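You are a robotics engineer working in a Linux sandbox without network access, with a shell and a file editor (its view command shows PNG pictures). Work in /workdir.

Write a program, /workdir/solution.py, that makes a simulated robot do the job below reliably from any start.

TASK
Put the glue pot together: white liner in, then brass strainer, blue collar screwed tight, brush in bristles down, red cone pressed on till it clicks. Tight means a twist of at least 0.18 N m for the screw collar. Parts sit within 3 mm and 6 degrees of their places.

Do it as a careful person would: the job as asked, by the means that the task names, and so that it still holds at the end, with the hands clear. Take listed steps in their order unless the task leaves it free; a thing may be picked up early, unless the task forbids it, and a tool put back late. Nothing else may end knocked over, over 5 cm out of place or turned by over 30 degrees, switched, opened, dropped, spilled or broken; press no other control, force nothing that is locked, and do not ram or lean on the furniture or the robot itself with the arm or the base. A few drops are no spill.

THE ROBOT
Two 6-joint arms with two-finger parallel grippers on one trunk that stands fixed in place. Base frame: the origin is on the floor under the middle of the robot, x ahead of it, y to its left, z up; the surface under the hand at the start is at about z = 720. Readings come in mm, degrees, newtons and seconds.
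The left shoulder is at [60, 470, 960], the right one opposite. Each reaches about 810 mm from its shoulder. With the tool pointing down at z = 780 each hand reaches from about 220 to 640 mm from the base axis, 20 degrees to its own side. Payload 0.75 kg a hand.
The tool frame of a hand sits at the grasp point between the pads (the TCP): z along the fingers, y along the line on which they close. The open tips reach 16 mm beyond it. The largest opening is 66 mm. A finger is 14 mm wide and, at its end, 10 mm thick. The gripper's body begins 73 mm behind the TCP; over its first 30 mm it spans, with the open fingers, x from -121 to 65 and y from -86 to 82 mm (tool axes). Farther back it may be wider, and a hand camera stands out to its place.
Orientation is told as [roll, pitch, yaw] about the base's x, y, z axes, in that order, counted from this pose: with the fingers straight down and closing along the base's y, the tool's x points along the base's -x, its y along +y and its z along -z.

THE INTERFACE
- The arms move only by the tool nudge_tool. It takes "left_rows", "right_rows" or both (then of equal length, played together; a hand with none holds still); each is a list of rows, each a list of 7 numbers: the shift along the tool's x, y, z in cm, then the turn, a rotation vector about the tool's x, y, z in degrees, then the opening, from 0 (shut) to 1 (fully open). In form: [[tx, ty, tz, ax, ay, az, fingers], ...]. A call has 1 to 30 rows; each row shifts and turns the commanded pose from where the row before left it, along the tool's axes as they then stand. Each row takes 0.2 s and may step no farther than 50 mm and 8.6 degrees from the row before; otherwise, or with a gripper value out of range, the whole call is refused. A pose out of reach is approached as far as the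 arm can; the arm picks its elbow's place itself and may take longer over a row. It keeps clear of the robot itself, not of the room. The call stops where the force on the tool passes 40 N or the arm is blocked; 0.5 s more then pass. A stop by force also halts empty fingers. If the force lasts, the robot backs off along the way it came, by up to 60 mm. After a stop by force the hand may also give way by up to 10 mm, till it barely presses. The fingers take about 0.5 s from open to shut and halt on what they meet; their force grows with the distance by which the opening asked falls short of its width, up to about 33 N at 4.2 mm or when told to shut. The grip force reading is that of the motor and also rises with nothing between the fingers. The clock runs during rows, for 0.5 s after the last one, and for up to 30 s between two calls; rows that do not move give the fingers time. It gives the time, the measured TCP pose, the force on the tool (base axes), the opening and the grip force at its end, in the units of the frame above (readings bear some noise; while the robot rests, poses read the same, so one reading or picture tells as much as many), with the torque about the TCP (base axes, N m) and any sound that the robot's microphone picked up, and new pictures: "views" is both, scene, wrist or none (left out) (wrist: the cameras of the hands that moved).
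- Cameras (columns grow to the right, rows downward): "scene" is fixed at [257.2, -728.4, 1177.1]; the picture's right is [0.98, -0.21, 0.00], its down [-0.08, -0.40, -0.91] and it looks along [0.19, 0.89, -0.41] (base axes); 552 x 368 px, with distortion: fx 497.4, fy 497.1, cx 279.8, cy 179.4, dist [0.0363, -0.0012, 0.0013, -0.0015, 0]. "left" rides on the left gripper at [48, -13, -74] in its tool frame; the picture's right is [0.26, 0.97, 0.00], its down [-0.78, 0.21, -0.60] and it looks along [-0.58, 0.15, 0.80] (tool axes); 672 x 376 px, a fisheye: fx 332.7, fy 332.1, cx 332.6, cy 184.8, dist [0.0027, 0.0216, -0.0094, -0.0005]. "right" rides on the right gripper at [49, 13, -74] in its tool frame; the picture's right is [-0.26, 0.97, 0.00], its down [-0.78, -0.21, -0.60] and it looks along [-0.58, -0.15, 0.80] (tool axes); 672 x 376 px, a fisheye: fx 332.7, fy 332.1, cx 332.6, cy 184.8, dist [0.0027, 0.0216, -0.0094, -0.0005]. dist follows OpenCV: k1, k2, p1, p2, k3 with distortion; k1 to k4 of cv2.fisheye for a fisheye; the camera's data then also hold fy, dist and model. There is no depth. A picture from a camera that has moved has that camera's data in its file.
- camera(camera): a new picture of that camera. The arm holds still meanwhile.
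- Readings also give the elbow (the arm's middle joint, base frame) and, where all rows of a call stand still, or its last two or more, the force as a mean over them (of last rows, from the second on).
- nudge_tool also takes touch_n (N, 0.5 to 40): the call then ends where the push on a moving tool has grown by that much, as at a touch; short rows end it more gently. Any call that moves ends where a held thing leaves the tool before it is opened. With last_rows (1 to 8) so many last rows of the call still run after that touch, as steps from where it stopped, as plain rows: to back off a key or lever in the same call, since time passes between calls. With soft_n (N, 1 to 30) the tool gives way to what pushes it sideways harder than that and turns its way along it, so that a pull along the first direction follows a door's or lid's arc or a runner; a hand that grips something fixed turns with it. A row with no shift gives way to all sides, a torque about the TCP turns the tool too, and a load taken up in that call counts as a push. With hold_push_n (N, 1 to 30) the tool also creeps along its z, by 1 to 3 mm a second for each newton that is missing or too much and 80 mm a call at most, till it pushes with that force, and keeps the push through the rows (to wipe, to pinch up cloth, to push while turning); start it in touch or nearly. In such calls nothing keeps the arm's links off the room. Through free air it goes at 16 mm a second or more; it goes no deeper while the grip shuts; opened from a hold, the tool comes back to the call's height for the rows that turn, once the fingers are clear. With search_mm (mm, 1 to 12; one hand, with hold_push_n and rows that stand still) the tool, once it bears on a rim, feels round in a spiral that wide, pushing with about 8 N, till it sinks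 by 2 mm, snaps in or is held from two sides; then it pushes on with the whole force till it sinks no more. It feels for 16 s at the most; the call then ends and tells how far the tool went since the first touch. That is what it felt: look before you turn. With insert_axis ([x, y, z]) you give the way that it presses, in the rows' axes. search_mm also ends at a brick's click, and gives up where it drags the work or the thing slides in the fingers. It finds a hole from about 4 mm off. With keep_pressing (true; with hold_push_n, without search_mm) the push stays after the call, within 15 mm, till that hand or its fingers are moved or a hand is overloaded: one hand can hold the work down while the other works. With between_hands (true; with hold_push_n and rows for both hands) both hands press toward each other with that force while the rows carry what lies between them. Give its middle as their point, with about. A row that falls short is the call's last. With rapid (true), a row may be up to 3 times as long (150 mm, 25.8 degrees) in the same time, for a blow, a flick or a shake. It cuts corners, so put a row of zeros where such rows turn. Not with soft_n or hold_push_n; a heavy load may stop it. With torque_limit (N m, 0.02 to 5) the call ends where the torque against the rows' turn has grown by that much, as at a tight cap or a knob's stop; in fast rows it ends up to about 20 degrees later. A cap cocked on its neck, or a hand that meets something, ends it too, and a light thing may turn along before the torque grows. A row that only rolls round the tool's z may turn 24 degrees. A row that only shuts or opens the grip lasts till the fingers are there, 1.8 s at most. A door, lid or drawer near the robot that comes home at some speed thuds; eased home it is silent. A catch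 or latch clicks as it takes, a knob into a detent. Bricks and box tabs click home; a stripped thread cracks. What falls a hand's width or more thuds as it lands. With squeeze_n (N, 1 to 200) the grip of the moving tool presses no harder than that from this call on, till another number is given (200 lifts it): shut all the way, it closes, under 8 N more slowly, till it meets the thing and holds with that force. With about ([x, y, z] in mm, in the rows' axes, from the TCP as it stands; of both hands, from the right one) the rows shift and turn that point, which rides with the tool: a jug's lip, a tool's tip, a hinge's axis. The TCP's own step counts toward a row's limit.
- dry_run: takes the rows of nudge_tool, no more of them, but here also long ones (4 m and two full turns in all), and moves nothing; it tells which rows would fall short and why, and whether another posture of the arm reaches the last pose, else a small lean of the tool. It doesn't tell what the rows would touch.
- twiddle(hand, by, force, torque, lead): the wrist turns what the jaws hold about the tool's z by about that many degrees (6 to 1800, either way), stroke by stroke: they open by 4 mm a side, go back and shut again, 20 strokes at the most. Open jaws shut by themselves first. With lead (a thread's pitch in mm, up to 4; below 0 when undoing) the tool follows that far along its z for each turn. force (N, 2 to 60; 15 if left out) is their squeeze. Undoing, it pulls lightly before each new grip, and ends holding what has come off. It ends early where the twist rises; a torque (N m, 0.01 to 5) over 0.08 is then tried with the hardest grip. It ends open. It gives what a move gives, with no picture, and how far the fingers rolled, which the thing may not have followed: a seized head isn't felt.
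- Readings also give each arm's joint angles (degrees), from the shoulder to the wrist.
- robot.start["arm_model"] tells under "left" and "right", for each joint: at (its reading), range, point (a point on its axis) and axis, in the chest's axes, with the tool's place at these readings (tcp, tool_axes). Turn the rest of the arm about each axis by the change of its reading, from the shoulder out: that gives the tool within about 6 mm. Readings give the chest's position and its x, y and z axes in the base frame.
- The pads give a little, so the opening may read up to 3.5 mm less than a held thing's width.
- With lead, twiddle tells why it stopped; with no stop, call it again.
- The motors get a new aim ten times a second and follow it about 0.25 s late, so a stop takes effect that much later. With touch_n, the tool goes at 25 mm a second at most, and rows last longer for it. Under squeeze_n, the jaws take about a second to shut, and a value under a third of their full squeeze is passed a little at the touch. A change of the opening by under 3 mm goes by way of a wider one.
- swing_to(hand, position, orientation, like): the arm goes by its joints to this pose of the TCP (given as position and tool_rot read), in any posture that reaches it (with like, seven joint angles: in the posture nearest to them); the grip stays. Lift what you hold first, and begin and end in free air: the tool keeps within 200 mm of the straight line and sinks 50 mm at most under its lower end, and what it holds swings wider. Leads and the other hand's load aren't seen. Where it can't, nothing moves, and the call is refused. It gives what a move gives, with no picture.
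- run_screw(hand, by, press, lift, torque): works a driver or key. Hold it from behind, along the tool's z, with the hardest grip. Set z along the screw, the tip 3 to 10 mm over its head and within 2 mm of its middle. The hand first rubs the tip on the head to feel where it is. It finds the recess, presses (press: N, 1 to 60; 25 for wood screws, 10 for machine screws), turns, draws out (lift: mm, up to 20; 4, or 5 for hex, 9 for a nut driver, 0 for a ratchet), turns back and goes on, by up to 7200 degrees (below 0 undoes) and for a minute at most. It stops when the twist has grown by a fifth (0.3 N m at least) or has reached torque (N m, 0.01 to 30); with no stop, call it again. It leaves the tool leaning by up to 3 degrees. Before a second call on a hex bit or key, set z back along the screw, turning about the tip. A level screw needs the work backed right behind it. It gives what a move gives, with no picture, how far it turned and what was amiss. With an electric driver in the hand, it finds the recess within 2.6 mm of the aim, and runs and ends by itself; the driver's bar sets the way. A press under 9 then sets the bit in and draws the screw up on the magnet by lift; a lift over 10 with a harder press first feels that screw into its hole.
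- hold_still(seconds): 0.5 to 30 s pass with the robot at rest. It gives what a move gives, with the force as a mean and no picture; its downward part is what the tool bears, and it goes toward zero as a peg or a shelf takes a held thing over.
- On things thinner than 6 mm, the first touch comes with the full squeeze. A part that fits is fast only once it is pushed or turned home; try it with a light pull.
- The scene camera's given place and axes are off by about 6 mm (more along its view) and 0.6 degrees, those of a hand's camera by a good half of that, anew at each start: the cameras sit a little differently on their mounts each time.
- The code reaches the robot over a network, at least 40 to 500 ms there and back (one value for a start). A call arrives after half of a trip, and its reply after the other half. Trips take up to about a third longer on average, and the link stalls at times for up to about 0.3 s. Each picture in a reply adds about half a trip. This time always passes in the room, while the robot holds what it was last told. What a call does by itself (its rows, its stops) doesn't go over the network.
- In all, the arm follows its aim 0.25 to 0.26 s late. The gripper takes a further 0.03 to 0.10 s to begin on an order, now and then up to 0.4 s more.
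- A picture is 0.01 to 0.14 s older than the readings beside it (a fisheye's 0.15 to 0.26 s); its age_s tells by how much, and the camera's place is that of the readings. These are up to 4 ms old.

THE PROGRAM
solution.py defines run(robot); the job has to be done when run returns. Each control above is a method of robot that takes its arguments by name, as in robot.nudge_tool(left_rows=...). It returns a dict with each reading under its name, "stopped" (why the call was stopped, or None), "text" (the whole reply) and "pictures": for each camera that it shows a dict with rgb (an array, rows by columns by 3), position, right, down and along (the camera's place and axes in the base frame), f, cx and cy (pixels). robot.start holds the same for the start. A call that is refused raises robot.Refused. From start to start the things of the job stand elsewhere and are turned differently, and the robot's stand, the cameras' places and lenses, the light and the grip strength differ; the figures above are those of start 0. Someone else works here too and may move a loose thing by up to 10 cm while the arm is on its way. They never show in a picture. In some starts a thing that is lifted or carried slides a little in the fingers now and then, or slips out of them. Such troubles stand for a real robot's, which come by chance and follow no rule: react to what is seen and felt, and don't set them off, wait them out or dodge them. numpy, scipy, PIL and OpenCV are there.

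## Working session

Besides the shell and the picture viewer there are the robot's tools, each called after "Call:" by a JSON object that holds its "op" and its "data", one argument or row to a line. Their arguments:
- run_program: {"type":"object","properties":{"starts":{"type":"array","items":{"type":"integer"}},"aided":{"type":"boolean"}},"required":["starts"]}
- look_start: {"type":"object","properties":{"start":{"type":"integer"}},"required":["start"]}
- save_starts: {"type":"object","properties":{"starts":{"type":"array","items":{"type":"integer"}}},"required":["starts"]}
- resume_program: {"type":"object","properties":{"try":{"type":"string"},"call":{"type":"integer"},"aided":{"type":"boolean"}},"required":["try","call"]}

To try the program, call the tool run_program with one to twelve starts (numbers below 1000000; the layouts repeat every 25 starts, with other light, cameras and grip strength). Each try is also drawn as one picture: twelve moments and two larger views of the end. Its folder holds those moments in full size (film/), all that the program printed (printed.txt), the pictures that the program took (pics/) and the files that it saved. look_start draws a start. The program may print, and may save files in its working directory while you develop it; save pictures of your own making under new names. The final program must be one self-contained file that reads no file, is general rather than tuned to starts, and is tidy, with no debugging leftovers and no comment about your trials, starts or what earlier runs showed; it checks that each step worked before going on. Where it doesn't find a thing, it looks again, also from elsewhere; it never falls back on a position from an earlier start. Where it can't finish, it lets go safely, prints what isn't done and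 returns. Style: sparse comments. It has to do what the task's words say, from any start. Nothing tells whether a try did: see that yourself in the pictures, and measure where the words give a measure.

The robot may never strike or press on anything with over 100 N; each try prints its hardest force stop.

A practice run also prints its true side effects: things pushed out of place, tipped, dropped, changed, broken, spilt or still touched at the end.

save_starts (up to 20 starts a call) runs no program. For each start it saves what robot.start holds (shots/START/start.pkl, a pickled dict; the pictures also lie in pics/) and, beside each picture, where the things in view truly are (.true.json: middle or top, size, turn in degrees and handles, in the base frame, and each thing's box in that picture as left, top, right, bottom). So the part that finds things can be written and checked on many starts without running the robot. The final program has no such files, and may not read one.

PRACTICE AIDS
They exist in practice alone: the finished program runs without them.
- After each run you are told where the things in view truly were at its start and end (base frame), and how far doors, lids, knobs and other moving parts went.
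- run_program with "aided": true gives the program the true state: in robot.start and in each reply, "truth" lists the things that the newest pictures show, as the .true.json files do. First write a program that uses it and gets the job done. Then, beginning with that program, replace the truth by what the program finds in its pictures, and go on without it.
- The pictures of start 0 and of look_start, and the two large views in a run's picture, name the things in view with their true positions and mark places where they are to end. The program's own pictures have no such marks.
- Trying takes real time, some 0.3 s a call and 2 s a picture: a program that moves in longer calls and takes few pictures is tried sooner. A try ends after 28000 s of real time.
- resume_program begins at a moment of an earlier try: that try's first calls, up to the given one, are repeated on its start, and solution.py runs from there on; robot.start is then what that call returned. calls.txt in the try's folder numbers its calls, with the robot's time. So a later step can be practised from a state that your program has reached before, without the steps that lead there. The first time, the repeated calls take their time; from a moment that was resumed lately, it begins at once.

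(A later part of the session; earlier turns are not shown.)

```bash
cd /workdir; cat src/a_geo.py src/b_see.py
```

```text
"""Assembles the glue pot: liner, strainer, screw collar, brush and cone cap.

All parts are turned shapes. Their outlines are fitted to the pictures, and one Kalman
filter draws from these fits both the places of the parts and the errors of arms and cameras.
Units: mm, degrees, newtons.
"""
import re
from collections import namedtuple
from contextlib import suppress
from copy import copy
from functools import reduce
from itertools import combinations, product

import cv2
import numpy as np
from scipy import ndimage
from scipy.spatial import ConvexHull, cKDTree

TABLE = 720.0
RAD = np.pi / 180
UP = np.array([0.0, 0.0, 1.0])
DOWN = np.diag([-1.0, 1.0, -1.0])
HANDS = ("left", "right")


class Trouble(Exception):
    """A step has failed, but may be tried again."""


class GiveUp(Exception):
    """The job cannot be finished."""


def other(hand):
    return HANDS[hand == "left"]


def rot(vector):
    return cv2.Rodrigues(np.asarray(vector, float) * RAD)[0]


def rotvec(matrix):
    skew = np.array([matrix[2, 1] - matrix[1, 2], matrix[0, 2] - matrix[2, 0], matrix[1, 0] - matrix[0, 1]]) / 2
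    if np.trace(matrix) > 2.99:
        return skew / RAD
    return cv2.Rodrigues(matrix)[0].ravel() / RAD


def squared_up(matrix):
    u, _, vt = np.linalg.svd(np.asarray(matrix, float))
    return u @ vt


def unit(vector):
    return vector / (np.linalg.norm(vector, axis=-1, keepdims=True) + 1e-12)


def angle(a, b):
    return np.arccos(np.clip(unit(a) @ unit(b), -1, 1)) / RAD


def bearing(vector):
    return np.arctan2(vector[1], vector[0]) / RAD


def turn_onto(a, b):
    return rot(unit(np.cross(a, b)) * angle(a, b))


def axes_along(axis, side):
    across = unit(side - (side @ axis) * axis)
    return np.column_stack([np.cross(across, axis), across, axis])


def carried(offset):
    """Maps a small shift and turn at one point to those at a point this far from it."""
    out = np.eye(6)
    out[:3, 3:] = np.cross(np.eye(3), offset).T * RAD
    return out


def turned(matrix):
    return np.kron(np.eye(2), matrix)


def spaced(count):
    return (np.arange(count) + 0.5) / count


class Shape:
    """A turned part. Profile rows: radius, height, whether that circle shows as an edge. Slope: of its axis when lying."""

    def __init__(self, profile, patches, slope=0):
        table = np.array(profile, float)
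        self.r, self.z, self.shows = table[:, 0], table[:, 1], table[:, 2] > 0
        self.radius, self.height = self.r.max(), self.z.max()
        self.patches, self.slope = np.array(patches, float), slope
        steps = set(zip(np.maximum(self.r[1:], self.r[:-1]), np.maximum(self.z[1:], self.z[:-1])))
        self.bulk = np.array([a for a in steps if not any(b != a and b[0] >= a[0] and b[1] >= a[1] for b in steps)]).T
        self.hull = np.array([[r * np.cos(phi), r * np.sin(phi), z] for r, top in self.bulk.T
                              for z in (0, top / 2, top) for phi in 2 * np.pi * spaced(12)])

    def lying(self, heading):
        return rot([0, 0, heading]) @ rot([0, 90 - self.slope, 0])

    def resting(self, place, frame):
        """Where the foot is when the part rests with these axes on the place."""
        axis = frame[:, 2]
        return place - axis * [1, 1, 0] * self.height / 2 + (self.r * np.hypot(*axis[:2]) - self.z * axis[2]).max() * UP

    def hides(self, points, eye):
        """Which of the points (in the part's frame) the part hides from the eye."""
        ray = unit(eye - points)
        (x, y, z), (dx, dy, dz) = points.T[:, :, None], ray.T[:, :, None]
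        r0, r1, z0, z1 = self.r[:-1], self.r[1:], self.z[:-1], self.z[1:]
        flat = z0 == z1
        t = (z0[flat] - z) / np.where(np.abs(dz) < 1e-9, 1e-9, dz)
        r = np.hypot(x + t * dx, y + t * dy)
        hidden = ((t > 0.8) & ((r - r0[flat]) * (r - r1[flat]) < 0)).any(1)
        r0, r1, z0, z1 = r0[~flat], r1[~flat], z0[~flat], z1[~flat]
        slope = (r1 - r0) / (z1 - z0)
        r = r0 + slope * (z - z0) - 0.15 * np.sign(z1 - z0)
        a = dx * dx + dy * dy - (slope * dz) ** 2 + 1e-12
        b = x * dx + y * dy - r * slope * dz
        disc = b * b - a * (x * x + y * y - r * r)
        for sign in (-1, 1):
            t = (sign * np.sqrt(np.abs(disc)) - b) / a
            hidden |= ((disc > 0) & (t > 0.8) & ((z + t * dz - z0) * (z + t * dz - z1) < 0)).any(1)
        return hidden

    def outline(self, eye, step):
        """Points and tangents of the rims and flanks that show from the eye."""
        points, tangents = [], []
        for r, z in zip(self.r[self.shows], self.z[self.shows]):
            phi = 2 * np.pi * spaced(max(12, int(2 * np.pi * r / step)))
            points.append(np.c_[r * np.cos(phi), r * np.sin(phi), np.full(len(phi), z)])
            tangents.append(np.c_[-np.sin(phi), np.cos(phi), np.zeros(len(phi))])
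        for r0, r1, z0, z1 in zip(self.r, self.r[1:], self.z, self.z[1:]):
            if z1 - z0 < 4:
                continue
            ratio = (r0 + (r1 - r0) * (eye[2] - z0) / (z1 - z0)) / (np.hypot(*eye[:2]) + 1e-9)
            if abs(ratio) >= 1:
                continue
            share = spaced(max(1, int(0.8 * (z1 - z0) / step)))[:, None]
            for phi in np.arctan2(eye[1], eye[0]) + np.array([-1, 1]) * np.arccos(ratio):
                low, high = (np.array([r * np.cos(phi), r * np.sin(phi), z]) for r, z in ((r0, z0), (r1, z1)))
                points.append(low + share * (high - low))
                tangents.append(np.tile(unit(high - low), (len(share), 1)))
        points, tangents = np.vstack(points), np.vstack(tangents)
        seen = ~self.hides(points, eye)
        return points[seen], tangents[seen]

    def distance(self, points):
        """How far the points (in the part's frame) are from the part, taken as solid from its foot up."""
        r, z = np.hypot(points[..., :1], points[..., 1:2]), points[..., 2:]
        gaps = np.stack([r - self.bulk[0], np.maximum(z - self.bulk[1], -z)])
        return (np.linalg.norm(np.maximum(gaps, 0), axis=0) + np.minimum(gaps.max(0), 0)).min(-1)

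    def skin(self, azimuth, grown=0.0):
        """Points on the coloured patches that face the azimuth, or beside the flanks if grown."""
        r, z = self.patches.T
        turns = np.array([-90, 90] if grown else [-55, -25, 0, 25, 55]) * RAD
        phi = np.asarray(azimuth)[..., None] + np.repeat(turns, len(r))
        r, z = np.tile(r + grown, len(turns)), np.tile(z, len(turns))
        return np.stack([r * np.cos(phi), r * np.sin(phi), z + 0 * phi], -1)


SHAPES = {
    "pot": Shape([(0, 0, 0), (58.5, 0, 1), (58.5, 12.6, 1), (25.8, 12.6, 1), (26, 67.2, 1), (26, 77, 1),
                  (22.7, 77, 1), (22.7, 10, 0), (0, 10, 0)],
                 [(54, 12.6), (46, 12.6), (36, 12.6), (26, 22), (26, 60)]),
    "liner": Shape([(0, 0, 0), (22.2, 2, 1), (22.2, 60.5, 0), (25.4, 60.5, 1), (25.4, 70.4, 1), (19, 70.4, 1),
                    (19, 3, 0), (0, 3, 0)],
                   [(22, 10), (22, 25), (22, 40), (25, 65), (22, 70.4)], slope=3),
    "strainer": Shape([(0, 0, 0), (18.5, 2, 1), (18.5, 61.4, 0), (24.8, 61.4, 1), (24.8, 69.4, 1),
                       (16.8, 69.4, 1), (16.8, 3, 0), (0, 3, 0)],
                      [(18, 10), (18, 25), (18, 40), (24.5, 65), (21, 69.4)], slope=6),
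    "collar": Shape([(0, 25, 0), (12.1, 25, 1), (26.6, 25, 0), (26.6, 0, 1), (29.6, 0, 1), (29.6, 29.7, 1),
                     (17.3, 29.7, 1), (17.3, 38.5, 0), (16.3, 39.6, 1), (12.1, 39.6, 1), (12.1, 26, 0), (0, 26, 0)],
                    [(29, 7), (29, 20), (26, 29.7), (21, 29.7), (15, 39.6)]),
    "brush": Shape([(0, 0, 0), (8.6, 2.5, 1), (8.6, 21, 0), (7.6, 21, 0), (7.6, 40, 0), (6.7, 40, 0), (6.7, 78.5, 0),
                    (15.4, 78.5, 0), (15.4, 80.5, 1), (7.9, 80.5, 1), (7.9, 110.5, 0), (6.5, 113.5, 1), (0, 113.5, 0)],
                   [(8, 10), (6.5, 50), (7.5, 92), (7.5, 104), (3, 113.5)], slope=5),
    "cone": Shape([(0, 16, 0), (17.6, 16, 0), (17.6, 0, 1), (21, 0, 1), (21, 16, 0), (12.4, 56, 1), (0, 56, 0)],
                  [(21, 7), (20, 20), (17, 34), (14, 48), (6, 56)], slope=-12),
    "holder": Shape([(0, 0, 0), (29.6, 0, 0), (29.6, 6.2, 1), (13.3, 6.2, 1), (13.3, 57.6, 1), (11.2, 57.6, 1),
                     (11.2, 6, 0), (0, 6, 0)],
                    [(27, 6.2), (23, 6.2), (18, 6.2), (13, 25), (13, 45)]),
}


class Solid:
    """A convex piece of the hand, in the tool frame. A finger's piece has a side and moves with the opening."""

    def __init__(self, corners, side=0):
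        corners = np.array(corners, float) * [1, side or 1, 1]
        self.way = np.array([0, side / 2, 0])
        self.planes = np.unique(ConvexHull(corners).equations.round(6), axis=0)
        self.points = np.vstack([np.linspace(a, b, 2 + int(np.linalg.norm(b - a) / 18))
                                 for a, b in combinations(corners, 2) if np.isclose(a, b, atol=20).any()])

    def hides(self, points, eye, opening):
        height = (points - opening * self.way) @ self.planes[:, :3].T + self.planes[:, 3]
        rate = (eye - points) @ self.planes[:, :3].T
        crossing = -height / np.where(np.abs(rate) < 1e-9, 1e-9, rate)
        enters = np.where(rate < 0, crossing, 0).max(1)
        return np.maximum(enters, 0) < np.where(rate >= 0, crossing, 1).min(1)


FINGER_TIP = np.array([3.0, 0.0, 10.0])
FINGER_EDGE = np.array([[16.8, 19.7, -25], [8.6, 1.9, 16], [8.6, 0.1, 16], [-1.2, 0.1, 16], [-18.5, 4.7, -35]])
BLADE = [[9.4, -0.4, 16.8], [9.4, 2.6, 16.8], [-2, -0.4, 16.8], [-2, 2.6, 16.8],
         [25, 5, -55], [24, 34, -55], [-26, 6, -55], [-26, 34, -55]]
KNUCKLE = [[x, y, z] for x, z in ((20, -36), (31, -47), (33, -62), (20, -75), (0, -55)) for y in (4, 37)]
FINGERS = [Solid(corners, side) for corners in (BLADE, KNUCKLE) for side in (-1, 1)]
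BODY = [Solid(list(product(*spans))) for spans in (
    ((-42, 36), (-87, 87), (-104, -70)),  # rail
    ((30, 66), (-28, 28), (-92, -60)),  # camera
    ((-123, -25), (-28, 28), (-150, -85)),  # bracket
    ((-32, 32), (-34, 34), (-230, -100)))]  # wrist


def hand_points(opening):
    return np.vstack([solid.points + opening * solid.way for solid in FINGERS + BODY])


class Chain:
    """The six joints of one arm."""
    USED = [0, 1, 3, 4, 5, 6]

    def __init__(self, model, chest):
        self.rest = np.array(model["at"])[self.USED]
        self.points = np.array(model["point"])[self.USED] + chest
        self.axes = unit(np.array(model["axis"])[self.USED])
        self.limits = np.array(model["range"])[self.USED]
        self.tcp = np.array(model["tcp"]) + chest
        self.frame = squared_up(np.array(model["tool_axes"]).T)
        self.shoulder = self.points[1]
        self.wrist = (self.points[4] - self.tcp) @ self.frame
        self.links = np.linalg.norm(np.diff(self.points[[1, 2, 4]], axis=0), axis=1)
        self.senses = np.round([self.axes[0, 2], 1, 1, self.axes[3] @ unit(self.points[4] - self.points[2]),
                                1, self.axes[5] @ self.frame[:, 2]])
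        self.zero = self.rest[:3] - self.arm_angles(self.points[4])

    def forward(self, q):
        """The tool's position and axes, and how each joint shifts and turns them."""
        turn, shift, axes, points = np.eye(3), np.zeros(3), [], []
        for axis, point, change in zip(self.axes, self.points, q - self.rest):
            axes.append(turn @ axis)
            points.append(turn @ point + shift)
            step = rot(axis * change)
            shift = shift + turn @ (point - step @ point)
            turn = turn @ step
        position, axes = turn @ self.tcp + shift, np.array(axes)
        return position, turn @ self.frame, np.vstack([np.cross(axes, position - points).T * RAD, axes.T])

    def inverse(self, position, frame, q):
        """Joint angles near q for the pose, and by how much they miss it."""
        q = np.array(q, float)
        for _ in range(40):
            at, axes, jacobian = self.forward(q)
            miss = np.r_[position - at, rotvec(frame @ axes.T)]
            if np.abs(miss).max() < 2e-3:
                break
            step = np.linalg.solve(jacobian.T @ jacobian + 1e-3 * np.eye(6), jacobian.T @ miss)
            q += step * min(1, 15 / np.abs(step).max())
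        return q, np.abs(miss).max()

    def arm_angles(self, wrist):
        """The first three joints for this place of the wrist, but for a constant."""
        (x, y, z), (upper, fore) = wrist - self.shoulder, self.links
        span = np.clip(np.linalg.norm([x, y, z]), 50, upper + fore - 0.1)
        lift = np.arctan2(z, np.hypot(x, y)) + np.arccos((upper ** 2 + span ** 2 - fore ** 2) / (2 * upper * span))
        bend = np.arccos((upper ** 2 + fore ** 2 - span ** 2) / (2 * upper * fore))
        return np.array([np.arctan2(y, x), -lift, -bend]) / RAD * self.senses[:3]

    def posture(self, position, frame):
        """Rough joint angles for the pose, with the elbow up and the forearm rolled least."""
        q = np.zeros(6)
        q[:3] = self.zero + self.arm_angles(position + frame @ self.wrist)
        turns = [rot(axis * change) for axis, change in zip(self.axes, q - self.rest)]
        m = (reduce(np.matmul, turns) @ self.frame).T @ frame
        sense = np.sign(m[0, 2] + 1e-9)
        q[3:] = np.array([np.arctan2(sense * m[1, 2], sense * m[0, 2]), sense * np.arccos(np.clip(m[2, 2], -1, 1)),
                          np.arctan2(sense * m[2, 1], -sense * m[2, 0])]) / RAD * self.senses[3:]
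        return q

    def stretch(self, position, frame):
        return np.linalg.norm(position + frame @ self.wrist - self.shoulder)

    def weight_moments(self, q):
        position, frame, jacobian = self.forward(q)
        return -(carried(frame @ [0, 0, -110]) @ jacobian)[2] / RAD / 300


def tool_frame(angles):
    roll, pitch, yaw = angles
    return rot([0, 0, yaw]) @ rot([0, pitch, 0]) @ rot([roll, 0, 0]) @ DOWN


def ramp(value, low, high):
    return np.clip((value - low) / (high - low), 0, 1)


class View:
    """One picture, with the best known place of its camera."""

    def __init__(self, camera, picture):
        self.camera = camera
        self.eye = np.array(picture["position"], float)
        self.axes = squared_up(np.array([picture["right"], picture["down"], picture["along"]]).T)
        self.focal = np.array([picture["f"], picture.get("fy", picture["f"])])
        self.centre = np.array([picture["cx"], picture["cy"]])
        self.dist = np.array(picture.get("dist", np.zeros(5)), float)
        self.fisheye = picture.get("model") == "fisheye"
        self.image = cv2.GaussianBlur(np.asarray(picture["rgb"], np.float32), (0, 0), 0.7)
        self.size = np.array(self.image.shape[1::-1])
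        soft = np.sqrt(cv2.GaussianBlur(self.image, (0, 0), 1.3) + 4)
        self.slopes = [cv2.Sobel(soft, -1, *order) / 8 for order in ((1, 0), (0, 1))]
        self.hands = []
        self.tints = {}

    def pixels(self, points):
        x, y, z = np.moveaxis((points - self.eye) @ self.axes, -1, 0)
        k = self.dist
        if self.fisheye:
            r = np.hypot(x, y) + 1e-9
< truncated lines 328-341 >
... @staticmethod
    def sample(image, pixels):
        return cv2.remap(image, pixels.astype(np.float32), None, cv2.INTER_LINEAR, borderMode=cv2.BORDER_REPLICATE)

    def normals(self, points, tangents):
        pixels = self.pixels(points)
        along = unit(self.pixels(points + 0.05 * tangents) - pixels)
        return pixels, np.c_[along[:, 1], -along[:, 0]]

    def pull(self, points, normals):
        """How far each point's image moves along its normal per mm of x, y and z."""
        pixels = self.pixels(points)
        return np.stack([((self.pixels(points + 0.05 * e) - pixels) * normals).sum(1) / 0.05 for e in np.eye(3)], 1)

    def profiles(self, pixels, normals, reach, image):
        steps = np.arange(-reach - 1, reach + 1.01, 0.5)
        line = pixels[:, None] + normals[:, None] * steps[:, None]
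        along = np.c_[-normals[:, 1], normals[:, 0]][:, None]
        values = sum(self.sample(image, line + k * along) for k in (-1.5, 0, 1.5)) / 3
        return steps[1:-1], values[:, 2:] - values[:, :-2], values[:, 1:-1]

    @staticmethod
    def peaks(steps, strength, reach):
        inner = strength[:, 1:-1]
        score = (inner >= strength[:, 2:]) * (inner >= strength[:, :-2]) * np.minimum(inner, 20 + 0.15 * inner)
        score = score * np.exp(-0.5 * (steps[1:-1] / (0.6 * reach)) ** 2)
        rows, best = np.arange(len(score)), score.argmax(1) + 1
        a, b, c = (strength[rows, best + k] for k in (-1, 0, 1))
        found = score.max(1) > 0
        return steps[best] + found * 0.25 * (a - c) / np.minimum(a - 2 * b + c, -1e-6), b * found, (rows, best)

    def edges(self, pixels, normals, reach):
        """Offset to the nearest edge along each normal, its clearness, and its signed contrast."""
        steps, change, level = self.profiles(pixels, normals, reach, self.image)
        offset, strength, at = self.peaks(steps, np.linalg.norm(change, axis=2), reach)
        clear = ramp(strength / np.sqrt(level[at].mean(1) + 10), 0.35, 1.0)
        return offset, clear, np.tanh(change[at].mean(1) / 25)

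    def behind_hands(self, points):
        hidden = np.zeros(len(points), bool)
        for solids, position, frame, opening in self.hands:
            for solid in solids:
                hidden |= solid.hides((points - position) @ frame, (self.eye - position) @ frame, opening)
        return hidden

    def tint(self, name):
        """How well each pixel matches the colour of the part."""
        if not self.tints:
            self.tints = colour_maps(self.image, self.table_colour())
        return self.tints[name]

    def table_colour(self):
        grid = np.stack(np.meshgrid(np.arange(380, 600, 10), np.arange(-250, 260, 10), [TABLE]), -1).reshape(-1, 3)
        pixels = self.pixels(grid)
        pixels = pixels[self.inside(pixels) & ~self.behind_hands(grid)]
        colours = self.sample(self.image, pixels[None])[0] if len(pixels) > 40 else self.image[::6, ::6].reshape(-1, 3)
        colours = colours + 3
        grey = colours.max(1) < 1.45 * colours.min(1)
        colours = colours[grey] if grey.sum() > 20 else colours
        return np.median(colours[colours.sum(1) <= np.percentile(colours.sum(1), 70)], axis=0)


def colour_maps(image, table):
    balanced = (image + 3) * (table.mean() / table).astype(np.float32)
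    hue, saturation, value = np.moveaxis(cv2.cvtColor(balanced, cv2.COLOR_RGB2HSV), -1, 0)
    bright = value / table.mean()

    def near(centre, width):
        return ramp(np.abs((hue - centre + 180) % 360 - 180), 1.5 * width, width)

    maps = {
        "pot": near(150, 30) * ramp(saturation, 0.12, 0.24),
        "liner": ramp(saturation, 0.32, 0.22) * ramp(bright, 1.8, 2.5),
        "strainer": near(44, 12) * ramp(saturation, 0.35, 0.55),
        "collar": near(217, 14) * ramp(saturation, 0.3, 0.45),
        "brush": near(32, 11) * ramp(saturation, 0.2, 0.33) * ramp(bright, 0.9, 1.3),
        "cone": near(1, 12) * ramp(saturation, 0.3, 0.45),
        "holder": ramp(saturation, 0.25, 0.15) * ramp(bright, 1.2, 1.8),
        "table": ramp(saturation, 0.3, 0.15) * ramp(bright, 1.8, 1.4),
    }
    return {name: value.astype(np.float32) for name, value in maps.items()}


class Sighting:
    """The pose of one part as fitted to one picture. Others are the (shape, base, frame) that may hide it."""

    def __init__(self, view, name, base, frame, others):
        self.view, self.name, self.shape, self.others = view, name, SHAPES[name], others
        self.base, self.frame = np.array(base, float), frame
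        self.count, self.match, self.colour, self.promise, self.reach, self.bar = 0, 0.0, 0.0, 0.0, 0.0, 0.7
        self.information, self.gradient = np.zeros((6, 6)), np.zeros(6)

    def sure(self):
        return self.count >= 40 and self.match > self.bar and self.colour > (0.1 if self.name == "holder" else 0.3)

    def fair(self):
        return self.sure() or (self.count >= 25 and self.match > 0.55 and self.reach < 14)

    def evidence(self):
        return self.count * (self.match - 0.5)

    def showing(self, points):
        view = self.view
        seen = view.inside(view.pixels(points)) & ~view.behind_hands(points)
        for shape, base, frame in self.others:
            seen &= ~shape.hides((points - base) @ frame, (view.eye - base) @ frame)
        return seen

    def outline(self):
        eye = (self.view.eye - self.base) @ self.frame
        step = 3 * np.linalg.norm(eye - [0, 0, self.shape.height / 2]) / self.view.focal[0]
        points, tangents = self.shape.outline(eye, step)
        points, tangents = points @ self.frame.T + self.base, tangents @ self.frame.T
        seen = self.showing(points)
        return points[seen], tangents[seen]

    def skin(self):
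        eye = (self.view.eye - self.base) @ self.frame
        points = self.shape.skin(np.arctan2(eye[1], eye[0]))
        points = points[~self.shape.hides(points + 1.5 * unit(eye - points), eye)] @ self.frame.T + self.base
        return points[self.showing(points)]

    def slide(self, directions, reach):
        """Shifts the part within the two directions to where edges and colour agree best."""
        view, (points, tangents), skin = self.view, self.outline(), self.skin()
        self.reach = reach
        if len(points) < 12:
            return self
        keep = slice(None, None, 1 + len(points) // 120)
        points, normals = points[keep], view.normals(points[keep], tangents[keep])[1]
        pixel = np.linalg.norm(points.mean(0) - view.eye) / view.focal[0]
        step = np.clip(reach / 20, 1.8 * pixel, 3 * pixel)
        count = min(int(reach / step) + 1, 20)
        span = np.arange(-count, count + 1) * step
        shifts = np.stack(np.meshgrid(span, span), -1).reshape(-1, 2) @ directions
        pixels = view.pixels(points + shifts[:, None])
        slope = sum(view.sample(view.slopes[k], pixels) * normals[:, k, None] for k in (0, 1))
        score = (np.minimum(np.linalg.norm(slope, axis=2), 0.6) * view.inside(pixels)).mean(1) / 0.6
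        if len(skin):
            score += 0.3 * view.sample(view.tint(self.name), view.pixels(skin + shifts[:, None])).mean(1)
        score -= 0.03 * np.linalg.norm(shifts, axis=1) / reach
        self.base, self.promise = self.base + shifts[score.argmax()], score.max()
        return self

    def fit(self, spread, reaches=(5, 4, 3, 2, 2)):
        """Draws the outline onto the edges; spread is the covariance of shift and turn."""
        view, moved, glow = self.view, np.zeros(7), 0.0
        prior = np.zeros((7, 7))
        prior[:6, :6], prior[6, 6] = np.linalg.inv(spread), 1 / 0.25 ** 2
        for reach in reaches:
            points, tangents = self.outline()
            self.count = len(points)
            if self.count < 12:
                self.match = 0.0
                return self
            pixels, normals = view.normals(points, tangents)
            offset, clear, contrast = view.edges(pixels, normals, reach)
            pull = view.pull(points, normals)
            jacobian = np.c_[pull, np.cross(points - self.base, pull) * RAD, -contrast]
            miss, step = offset + glow * contrast, np.zeros(7)
            for _ in range(4):
                weight = clear / (1 + ((miss - jacobian @ step) / (reach / 4)) ** 2)
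                normal, target = jacobian.T @ (jacobian * weight[:, None]), jacobian.T @ (weight * miss)
                step = np.linalg.solve(normal + prior, target - prior @ moved)
            moved += step
            self.base, self.frame, glow = self.base + step[:3], rot(step[3:6]) @ self.frame, moved[6]
        self.match = float((clear * ramp(np.abs(miss - jacobian @ step), 1.2, 0.6)).mean())
        skin = self.skin()
        self.colour = float(view.sample(view.tint(self.name), view.pixels(skin)[None]).mean()) if len(skin) > 3 else 0.5
        target = target - normal @ step
        share = normal[:6, 6] / (normal[6, 6] + prior[6, 6])
        self.information = normal[:6, :6] - np.outer(share, normal[6, :6])
        self.gradient = target[:6] - share * (target[6] - prior[6, 6] * glow)
        return self


def may_hide(front, back, eye):
    ray = unit(back - eye)
    return np.linalg.norm(np.cross(front - eye, ray)) < 170 and (front - back) @ ray < 130


def candidates(view, name, height, upright, chart):
    """Places on the table where the colours suit the part."""
    shape, step = SHAPES[name], 5
    xs, ys = np.arange(160, 780, step), np.arange(-560, 580, step)
    places = np.stack(np.meshgrid(xs, ys, [height], indexing="ij"), -1).reshape(-1, 3)
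    usable = view.inside(view.pixels(places + [0, 0, shape.height / 2]), -15)
    usable = np.flatnonzero(usable & (chart.margin(places) > -25 if chart else True))
    if not len(usable):
        return []
    towards = view.eye - places[usable]
    azimuth, tint = np.arctan2(towards[:, 1], towards[:, 0]), cv2.GaussianBlur(view.tint(name), (0, 0), 1.5)
    if upright:
        on, beside = shape.skin(azimuth), shape.skin(azimuth, 14)
    else:
        ring = np.c_[np.cos(2 * np.pi * spaced(12)), np.sin(2 * np.pi * spaced(12)), np.zeros(12)]
        on, beside = (ring * size + 0.9 * shape.radius * UP for size in (0.6 * shape.radius, 75))
    on, beside = view.pixels(places[usable, None] + on), view.pixels(places[usable, None] + beside)
    score = np.zeros(len(places), np.float32)
    score[usable] = ((view.sample(tint, on) * view.inside(on, 0)).mean(1)
                     - (0.3 if name == "pot" else 0.8) * view.sample(tint, beside).mean(1))
    score, found = score.reshape(len(xs), len(ys)), []
    while len(found) < 3 and score.max() > 0.2:
        i, j = np.unravel_index(score.argmax(), score.shape)
        found.append(np.array([xs[i], ys[j], height], float))
        score[np.hypot(xs[:, None] - xs[i], ys - ys[j]) < 35] = 0
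    return found


class Chart:
    """Where the table is bare but for the things of the job. What else lies beyond its front edge is machine."""
    STEP, FIRST = 5, np.array([150, -650])

    def __init__(self, views, things, height):
        cells = np.moveaxis(np.indices((150, 260)), 0, -1) * self.STEP + self.FIRST
        points = np.c_[cells.reshape(-1, 2), np.full(cells[..., 0].size, height)]
        votes = np.zeros(cells.shape[:2])
        for view in views:
            vote = 2 * view.tint("table") - 1
            for shape, base, frame in things:
                corners = view.pixels(1.15 * shape.hull @ frame.T + base).round().astype(np.int32)
                cv2.fillConvexPoly(vote, cv2.convexHull(corners), 0)
            pixels = view.pixels(points)
            seen = view.inside(pixels) & ~view.behind_hands(points)
            votes += view.sample(vote, pixels.reshape(cells.shape)) * seen.reshape(votes.shape)
        taken = sum(np.linalg.norm(cells - base[:2], axis=2) < shape.radius + 12 for shape, base, _ in things) > 0
        patches = ndimage.label(ndimage.binary_opening((votes > 0) | taken, iterations=4))[0]
        bare = ndimage.binary_fill_holes(np.isin(patches, patches[taken & (patches > 0)]))
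        front = cells[..., 0] < np.mean([base[0] for _, base, _ in things])
        self.margins = [self.STEP * (ndimage.distance_transform_edt(free) - ndimage.distance_transform_edt(~free))
                        for free in (bare, bare | front)]
        self.places = points.reshape(*bare.shape, 3)[::3, ::3].reshape(-1, 3)

    def margin(self, points, machine=False):
        """How far the points are inside the bare table's edge, or short of the machine."""
        cells = (np.atleast_2d(points)[:, :2] - self.FIRST) / self.STEP
        return ndimage.map_coordinates(self.margins[machine], cells.T, order=1, mode="nearest")


def finger_outline(opening):
    points, tangents = [], []
    for side in (-1, 1):
        corners = FINGER_EDGE * [1, side, 1] + [0, side * opening / 2, 0]
        for start, end, count in zip(corners, corners[1:], (30, 2, 10, 30)):
            points.append(start + spaced(count)[:, None] * (end - start))
            tangents.append(np.tile(-side * unit(end - start), (count, 1)))
    return np.vstack(points), np.vstack(tangents)


def camera_shift(views, openings):
    """How far a hand camera sits from its nominal place, judged by the fingers in views placed in the tool frame."""
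    shots = []
    for view, opening in zip(views, openings):
        grey = np.log(view.image.mean(2) + 10) * 60
        slopes = [cv2.Sobel(cv2.GaussianBlur(grey, (0, 0), 1.2), -1, *order) / 8 for order in ((1, 0), (0, 1))]
        shots.append((view, grey, slopes, *finger_outline(opening)))

    def best(starts, step, counts, keep):
        grid = np.stack(np.meshgrid(*[np.arange(-n, n + 1) * step for n in counts]), -1).reshape(-1, 3)
        shifts = (starts[:, None] + grid @ views[0].axes.T).reshape(-1, 3)
        score = -0.002 * (shifts ** 2).sum(1)
        for view, _, slopes, points, tangents in shots:
            pixels, normals = view.pixels(points[::2] - shifts[:, None]), view.normals(points[::2], tangents[::2])[1]
            across = sum(view.sample(slopes[k], pixels) * normals[:, k] for k in (0, 1))
            score += np.minimum(np.maximum(across, -0.5 * across), 3).mean(1)
        return shifts[np.argsort(score)[-keep:]]

    shift = best(best(np.zeros((1, 3)), 0.7, (12, 12, 24), 100), 0.25, (2, 2, 2), 1)[0]
    for reach in (3, 2, 2):
        normal, target = np.eye(3), np.zeros(3)
        for view, grey, _, points, tangents in shots:
            pixels, normals = view.normals(points - shift, tangents)
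            steps, change, _ = view.profiles(pixels, normals, reach, grey)
            offset, strength, _ = view.peaks(steps, np.abs(change), reach)
            weight = ramp(strength, 1, 8) / (1 + (offset / (reach / 3)) ** 2) * view.inside(pixels)
            pull = -view.pull(points - shift, normals)
            normal, target = normal + pull.T @ (pull * weight[:, None]), target + pull.T @ (weight * offset)
        shift = shift + np.linalg.solve(normal, target)
    return shift
```

```bash
cd /workdir; sed -n 28,50p src/b_see.py; cat src/c_arm.py src/d_world.py
```

```text
    def pixels(self, points):
        x, y, z = np.moveaxis((points - self.eye) @ self.axes, -1, 0)
        k = self.dist
        if self.fisheye:
            r = np.hypot(x, y) + 1e-9
            t = np.minimum(np.arctan2(r, z), 1.45)
            s = t * t
            gain = t * (1 + s * (k[0] + s * (k[1] + s * (k[2] + s * k[3])))) / r
            return np.stack([x * gain, y * gain], -1) * self.focal + self.centre
        x, y = (np.clip(v / np.maximum(z, 1), -1.5, 1.5) for v in (x, y))
        s = x * x + y * y
        gain = 1 + s * (k[0] + s * (k[1] + s * k[4]))
        return np.stack([x * gain + 2 * k[2] * x * y + k[3] * (s + 2 * x * x),
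                         y * gain + 2 * k[3] * x * y + k[2] * (s + 2 * y * y)], -1) * self.focal + self.centre

    def inside(self, pixels, margin=3):
        return ((pixels > margin) & (pixels < self.size - 1 - margin)).all(-1)

    @staticmethod
    def sample(image, pixels):
        return cv2.remap(image, pixels.astype(np.float32), None, cv2.INTER_LINEAR, borderMode=cv2.BORDER_REPLICATE)

    def normals(self, points, tangents):
class Arm:
    """One arm's readings and its command, which has to lead the joints by their friction."""
    SLACK = np.array([0.12, 0.0, 0.45, 0.13, 0.22, 0.15])
    STILL = np.array([0.02, 0.05, 0.05, 0.08, 0.06, 0.3])

    def __init__(self, hand, start):
        self.hand = hand
        self.chain = Chain(start["arm_model"][hand], np.array(start["chest position"]))
        self.side = np.sign(self.chain.shoulder[1])
        self.read(start)
        self.grip = 1.0
        self.resume()

    def read(self, reply):
        self.position = np.array(reply[self.hand + "_position"], float)
        self.frame = tool_frame(reply[self.hand + "_tool_rot"])
        self.twist = float(reply[self.hand + "_wrist_torque"][2])
        self.opening = float(reply[self.hand + "_opening"])
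        rough = np.array(reply[self.hand + "_joint angles"], float)[Chain.USED]
        self.q = self.chain.inverse(self.position, self.frame, rough)[0]

    def lead(self, q, sense):
        lead = self.SLACK * sense
        lead[1] = 0.68 * abs(self.chain.weight_moments(q)[1]) * (sense[1] - 1)
        return lead

    def resume(self):
        """After a stop the command lies where the arm is, with no lead on any joint."""
        self.aim, self.sense = self.q, np.eye(6)[1]

    def follow(self, path):
        """Rows that bring the joints along the path. A lag that the lead leaves is kept."""
        rows, last, rest = [], self.q, self.aim - self.q - self.lead(self.q, self.sense)
        for q in path:
            moving = np.abs(q - last) > self.STILL
            sense = np.where(moving, np.sign(q - last), self.sense)
            if not rows and (sense != self.sense).any():
                rows += self.rows_to(last + self.lead(last, sense) + rest)
            self.sense, last = sense, np.where(moving, q, last)
            if moving.any():
                rows += self.rows_to(last + self.lead(last, sense) + rest)
        return rows

    def rows_to(self, aim):
        position, frame, _ = self.chain.forward(self.aim)
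        end, turn, _ = self.chain.forward(aim)
        count = 1 + int(max(np.linalg.norm(end - position) / 40, np.linalg.norm(rotvec(frame.T @ turn)) / 7.5))
        rows = []
        for q in np.linspace(self.aim, aim, count + 1)[1:]:
            end, turn, _ = self.chain.forward(q)
            rows.append([*map(float, np.r_[(end - position) @ frame / 10, rotvec(frame.T @ turn)]), self.grip])
            position, frame = end, turn
        self.aim = aim
        return rows

    def rest(self, count):
        return [[0.0] * 6 + [self.grip]] * count


# How far a thing may shift and turn: on the pot, on something under it, and in the fingers.
SETTLED, PROPPED = [2, 2, 8, 3, 3, 0], [5, 5, 8, 6, 6, 0]
SLID, SWUNG = [5, 2, 6, 3, 8, 3], [20, 1, 20, 3, 40, 3]


class Node:
    """A pose that is reckoned from that of its carrier."""

    def __init__(self, block, carrier, base, frame):
        self.block, self.carrier, self.base, self.frame = block, carrier, base, frame


class World:
    """A Kalman filter for the errors of arms and cameras and for the poses of the things."""
    ARM_SPREAD = [1.5] * 6 + [0.01, 0.7, 0.7, 2, 2, 0.01]
    WANDER = np.array([0.6] * 3 + [0.15] * 3)
    NAMES = ["table", "scene camera", "left camera", "right camera", *SHAPES]
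    SIZE = 36 + 6 * len(NAMES)

    def __init__(self, arms, start):
        self.arms, self.nodes, self.seen, self.round = arms, {}, {}, 0
        self.blocks = {hand: slice(18 * k, 18 * k + 18) for k, hand in enumerate(HANDS)}
        self.errors, self.spread = np.zeros(36), np.zeros((self.SIZE, self.SIZE))
        self.chart = None
        self.put("table", None, TABLE * UP, np.eye(3), [0.01, 0.01, 3, 0.05, 0.05, 0.01])
        view = View("scene", start["pictures"]["scene"])
        self.put("scene camera", None, view.eye, view.axes, [7] * 3 + [0.7] * 3)
        for hand, arm in arms.items():
            self.spread[self.blocks[hand], self.blocks[hand]] = np.diag(np.r_[self.ARM_SPREAD, self.WANDER] ** 2)
            view = View(hand, start["pictures"][hand])
            self.put(hand + " camera", hand, (view.eye - arm.position) @ arm.frame, arm.frame.T @ view.axes,
                     [4] * 3 + [0.4] * 3)

    def put(self, name, carrier, base, frame, sigmas):
        first = 36 + 6 * self.NAMES.index(name)
        block = slice(first, first + 6)
        self.nodes[name] = Node(block, carrier, np.array(base, float), frame)
        self.spread[block], self.spread[:, block] = 0, 0
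        self.loosen(name, sigmas)

    def loosen(self, name, sigmas):
        block = self.nodes[name].block
        self.spread[block, block] += np.diag(np.square(sigmas))

    def hand_over(self, name, carrier, sigmas):
        (base, frame, _), (origin, axes, _) = self.pose(name), self.pose(carrier)
        self.put(name, carrier, (base - origin) @ axes, axes.T @ frame, sigmas)

    def set_down(self, name, base, frame, doubt):
        """Notes that the thing rests on the table about here."""
        shape, axis = SHAPES[name], frame[:, 2]
        place, lies = (base + axis * shape.height / 2) * [1, 1, 0], abs(axis[2]) < 0.7
        frame = shape.lying(bearing(axis)) if lies else np.eye(3) if axis[2] > 0 else DOWN
        self.put(name, "table", shape.resting(place, frame), frame,
                 [doubt, doubt] + ([1, 2, 2, 20] if lies else [0.1] * 4))

    def forget(self, name):
        self.nodes.pop(name, None)
        self.seen.pop(name, None)

    def carrier(self, name):
        return self.nodes[name].carrier if name in self.nodes else None

    def things(self):
        return [name for name in SHAPES if name in self.nodes]

    def carried_by(self, carrier):
        return [name for name in self.things() if self.carrier(name) == carrier]

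    def pose(self, name):
        """Position and axes, and how the filter's state shifts and turns them."""
        effect = np.zeros((6, self.SIZE))
        if name is None:
            return np.zeros(3), np.eye(3), effect
        if name in HANDS:
            arm, (offset, flex, wander) = self.arms[name], self.errors[self.blocks[name]].reshape(3, 6)
            moments = arm.chain.weight_moments(arm.q)
            position, frame, jacobian = arm.chain.forward(arm.q + offset + flex * moments)
            effect[:, self.blocks[name]] = np.hstack([jacobian, jacobian * moments, np.eye(6)])
            return position + wander[:3], rot(wander[3:]) @ frame, effect
        node = self.nodes[name]
        origin, axes, effect = self.pose(node.carrier)
        effect = carried(axes @ node.base) @ effect
        effect[:, node.block] += turned(axes)
        return origin + axes @ node.base, axes @ node.frame, effect

    def relative(self, name, to):
        """Like pose, but as seen from another node and in its axes."""
        (base, frame, effect), (origin, axes, own) = self.pose(name), self.pose(to)
        return (base - origin) @ axes, axes.T @ frame, turned(axes.T) @ (effect - carried(base - origin) @ own)

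    def doubt(self, name, to):
        effect = self.relative(name, to)[2]
        return effect @ self.spread @ effect.T

    def offsets(self, hand):
        return self.errors[self.blocks[hand]][:6]

    def joints_for(self, hand, position, frame, near=None):
        """The joint readings at which the tool truly has this pose."""
        chain, (offset, flex, wander) = self.arms[hand].chain, self.errors[self.blocks[hand]].reshape(3, 6)
        near = chain.posture(position, frame) if near is None else near + offset
        q, miss = chain.inverse(position - wander[:3], rot(-wander[3:]) @ frame, near)
        if miss > 1:
            raise Trouble(f"the {hand} hand cannot reach that far")
        return q - offset - flex * chain.weight_moments(q - offset)

    def moved(self, hand, distance):
        block, keep = slice(self.blocks[hand].stop - 6, self.blocks[hand].stop), np.exp(-distance / 200 - 0.04 * min(distance, 1))
        self.errors[block] *= keep
        self.spread[block] *= keep
        self.spread[:, block] *= keep
        self.spread[block, block] += np.diag((1 - keep ** 2) * self.WANDER ** 2)
        for name in self.carried_by(hand):
            self.loosen(name, np.sqrt(min(distance, 100) / 100) * np.array([0.3, 0.1, 0.3, 0.3, 0.6, 0.3]))

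    def fuse(self, observe):
        total = np.zeros(self.SIZE)
        for _ in range(3):
            miss, effect, noise = observe()
            gain = np.linalg.solve(effect @ self.spread @ effect.T + noise, effect @ self.spread).T
            step = gain @ (miss + effect @ total) - total
            total += step
            self.errors += step[:36]
            for node in self.nodes.values():
                node.base, node.frame = node.base + step[node.block][:3], rot(step[node.block][3:]) @ node.frame
        keep = np.eye(self.SIZE) - gain @ effect
        self.spread = keep @ self.spread @ keep.T + gain @ noise @ gain.T

    def surprise(self, observe):
        miss, effect, noise = observe()
        return np.sqrt(miss @ np.linalg.solve(effect @ self.spread @ effect.T + noise, miss))

    def measure(self, sighting):
        """The sighting as a measurement of the thing's pose from the camera."""
        view, axes = sighting.view, turned(sighting.view.axes)
        base, axis = (sighting.base - view.eye) @ view.axes, sighting.frame[:, 2] @ view.axes
        noise = np.linalg.inv(axes.T @ sighting.information @ axes + 1e-4 * np.eye(6))
        rest = noise @ axes.T @ sighting.gradient
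        noise = noise * 0.05 * (2 + sighting.count / 12) / sighting.match ** 2
        noise[:3, :3] += np.outer(base, base) * 0.003 ** 2 + np.eye(3) * (0.1 ** 2 + 0.0006 ** 2 * base @ base)
        noise[3:, 3:] += np.eye(3) * 0.2 ** 2

        def observe():
            at, frame, effect = self.relative(sighting.name, view.camera + " camera")
            return np.r_[base - at, rotvec(turn_onto(frame[:, 2], axis))] + rest, effect, noise
        return observe

    def see_fingers(self, hand, views, openings):
        """Finds the camera's place on its hand from pictures of the empty fingers."""
        camera = self.nodes[hand + " camera"]
        for view in views:
            view.eye, view.axes = camera.base, camera.frame
        tips = (FINGER_TIP - camera.base - camera_shift(views, openings)) @ camera.frame

        def observe():
            at, _, effect = self.relative(hand, hand + " camera")
            lever = FINGER_TIP @ self.nodes[hand + " camera"].frame
            return tips - at - lever, (carried(lever) @ effect)[:3], np.diag([0.3, 0.4, 0.8]) ** 2
        self.fuse(observe)

    def aim_view(self, view):
        view.eye, view.axes, _ = self.pose(view.camera + " camera")
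        view.hands = [(FINGERS if hand == view.camera else FINGERS + BODY, *self.pose(hand)[:2], arm.opening)
                      for hand, arm in self.arms.items()]

    def sighting(self, view, name, base, frame):
        others = [(SHAPES[thing], *self.pose(thing)[:2]) for thing in self.things() if thing != name]
        return Sighting(view, name, base, frame, [o for o in others if may_hide(o[1], base, view.eye)])

    def track(self, view, name, slack=None):
        """Fits the thing near its expected pose; slack widens the search, in its carrier's axes."""
        (base, frame, _), axes = self.pose(name), turned(view.axes)
        spread = axes @ self.doubt(name, view.camera + " camera") @ axes.T + np.diag([0.4] * 3 + [0.5] * 3) ** 2
        if slack is not None:
            axes = turned(self.pose(self.nodes[name].carrier)[1])
            spread = spread + axes @ np.diag(np.square(slack)) @ axes.T
        ray, distance = unit(base - view.eye), np.linalg.norm(base - view.eye)
        across = np.linalg.svd(ray[None])[2][1:]
        reach = 3 * np.sqrt(np.linalg.eigvalsh(across @ spread[:3, :3] @ across.T)[-1])
        if reach / distance * view.focal[0] < 6:
            return self.sighting(view, name, base, frame).fit(4 * spread)
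        depths = min(int(2 * np.sqrt(ray @ spread[:3, :3] @ ray) / (0.04 * distance)), 4)
        guesses = [self.sighting(view, name, base + 0.04 * distance * k * ray, frame).slide(across, reach)
                   for k in range(-depths, depths + 1)]
        return max(guesses, key=lambda s: s.promise).fit(4 * spread)

    def search(self, view, name, fallen):
        """Looks for the thing anywhere on the table: standing, or also lying and upside down."""
        shape, height, level, found = SHAPES[name], self.pose("table")[0][2], np.eye(3)[:2], []

        def places(upright):
            return candidates(view, name, height, upright, self.chart)

        for place in places(True):
            for frame in (np.eye(3), DOWN)[:1 + fallen]:
                sighting = self.sighting(view, name, shape.resting(place, frame), frame).slide(level, 16)
                found.append(sighting.fit(np.diag([10, 10, 10, 3, 3, 1.0]) ** 2))
        for place in places(False) if fallen else ():
            guesses = [self.sighting(view, name, shape.resting(place, frame), frame).slide(level, 0.4 * shape.height + 5)
                       for frame in map(shape.lying, range(0, 360, 15))]
            for sighting in sorted(guesses, key=lambda s: -s.promise)[:4]:
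                found.append(sighting.fit(np.diag([10, 10, 5, 5, 5, 10.0]) ** 2, (8, 6, 4, 3, 2, 2)))
        return found

    def accept(self, sighting, observe, *slacks):
        """Takes the sighting in. If it is clear but surprising, the thing has moved: by one slack after the other."""
        for slack in slacks:
            if sighting.sure() and self.surprise(observe) > 4.2:
                self.loosen(sighting.name, slack)
        if self.surprise(observe) > (6 if sighting.sure() else 4.2):
            return False
        self.fuse(observe)
        self.seen[sighting.name] = self.seen[sighting.view.camera] = self.round
        return True

    def regain(self, view, name):
        """Fits a thing that may have slid or swung between the fingers."""
        (base, frame, _), (position, axes, _) = self.pose(name), self.pose(self.carrier(name))
        guesses = [self.sighting(view, name, position + turn @ (base - position), turn @ frame).slide(axes.T[::2], 18)
                   for turn in (rot(swing * axes[:, 1]) for swing in range(-48, 49, 8))]
        spread = turned(axes) @ np.diag([5, 2, 5, 3, 8, 3.0]) ** 2 @ turned(axes).T
        return max((guess.fit(spread, (8, 6, 4, 3, 2, 2)) for guess in sorted(guesses, key=lambda s: -s.promise)[:4]),
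                   key=lambda s: s.match * (s.count >= 40))

    def locate(self, view, name, wanted):
        """The best sighting of the thing in the view, if it is any good."""
        self.aim_view(view)
        carrier = self.carrier(name)
        found = [self.track(view, name)] if carrier else []
        if carrier == view.camera and not found[0].sure():
            again = self.regain(view, name)
            found = [again] if again.match > found[0].match + 0.05 else found
            found[0].bar = 0.55 if found[0].count > 150 else 0.7
        elif carrier == "pot" and wanted and not found[0].sure():
            found.append(self.track(view, name, SETTLED))
        elif not carrier or carrier == "table" and not found[0].sure() and (wanted or found[0].count >= 40):
            found += self.search(view, name, False)
        return max((s for s in found if s.fair()), key=lambda s: s.match + s.sure(), default=None)

    def relocate(self, sighting, observe):
        """Takes in the sighting of a thing on the table, which may be new, or have been moved or upset."""
        name, spread, nodes = sighting.name, self.spread.copy(), dict(self.nodes)
        if name not in nodes or self.surprise(observe) > 4.2:
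            self.set_down(name, sighting.base, sighting.frame, 80)
        if not self.accept(sighting, observe, *([] if name == "pot" else [PROPPED])) and name in nodes:
            self.spread, self.nodes = spread, nodes

    def seek(self, views, name):
        """Looks for a thing that may have fallen, and takes the pose that explains most of a picture."""
        found = []
        for view in views:
            self.aim_view(view)
            found += self.search(view, name, True) + ([self.track(view, name)] if name in self.nodes else [])
        best = max((s for s in found if s.sure()), key=Sighting.evidence, default=None)
        if best:
            self.relocate(best, self.measure(best))
        return bool(best)

    def unsettle(self):
        for block in self.blocks.values():
            self.spread[block, block] += np.diag(np.r_[self.ARM_SPREAD, self.WANDER] ** 2)
        self.loosen("scene camera", [7] * 3 + [0.7] * 3)
        for name in self.carried_by("table"):
            self.loosen(name, [10, 10, 0, 0, 0, 0])

    def absorb(self, views, wanted=()):
        """Takes in what the views show. Where several things seem to have moved at once, it is the camera that is off."""
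        self.round += 1
        for name in self.carried_by("table"):
            self.loosen(name, [0.1, 0.1, 0, 0, 0, 0])
        for view in views:
            strays = []
            for name in sorted(SHAPES, key=lambda name: self.carrier(name) not in HANDS):
                sighting, carrier = self.locate(view, name, name in wanted), self.carrier(name)
                if not sighting:
                    continue
                observe = self.measure(sighting)
                if not carrier:
                    self.relocate(sighting, observe)
                elif carrier != "table":
                    self.accept(sighting, observe, *([SETTLED] if carrier == "pot" else [SLID, SWUNG]))
                elif not self.accept(sighting, observe) and sighting.sure():
                    strays.append((sighting, observe))
            if len(strays) > 1:
                self.unsettle()
            for stray in sorted(strays, key=lambda stray: self.surprise(stray[1])):
                self.relocate(*stray)

    def shows(self, name):
        """Whether the last look has shown this thing, or has shown this camera anything."""
        return self.seen.get(name) == self.round
```

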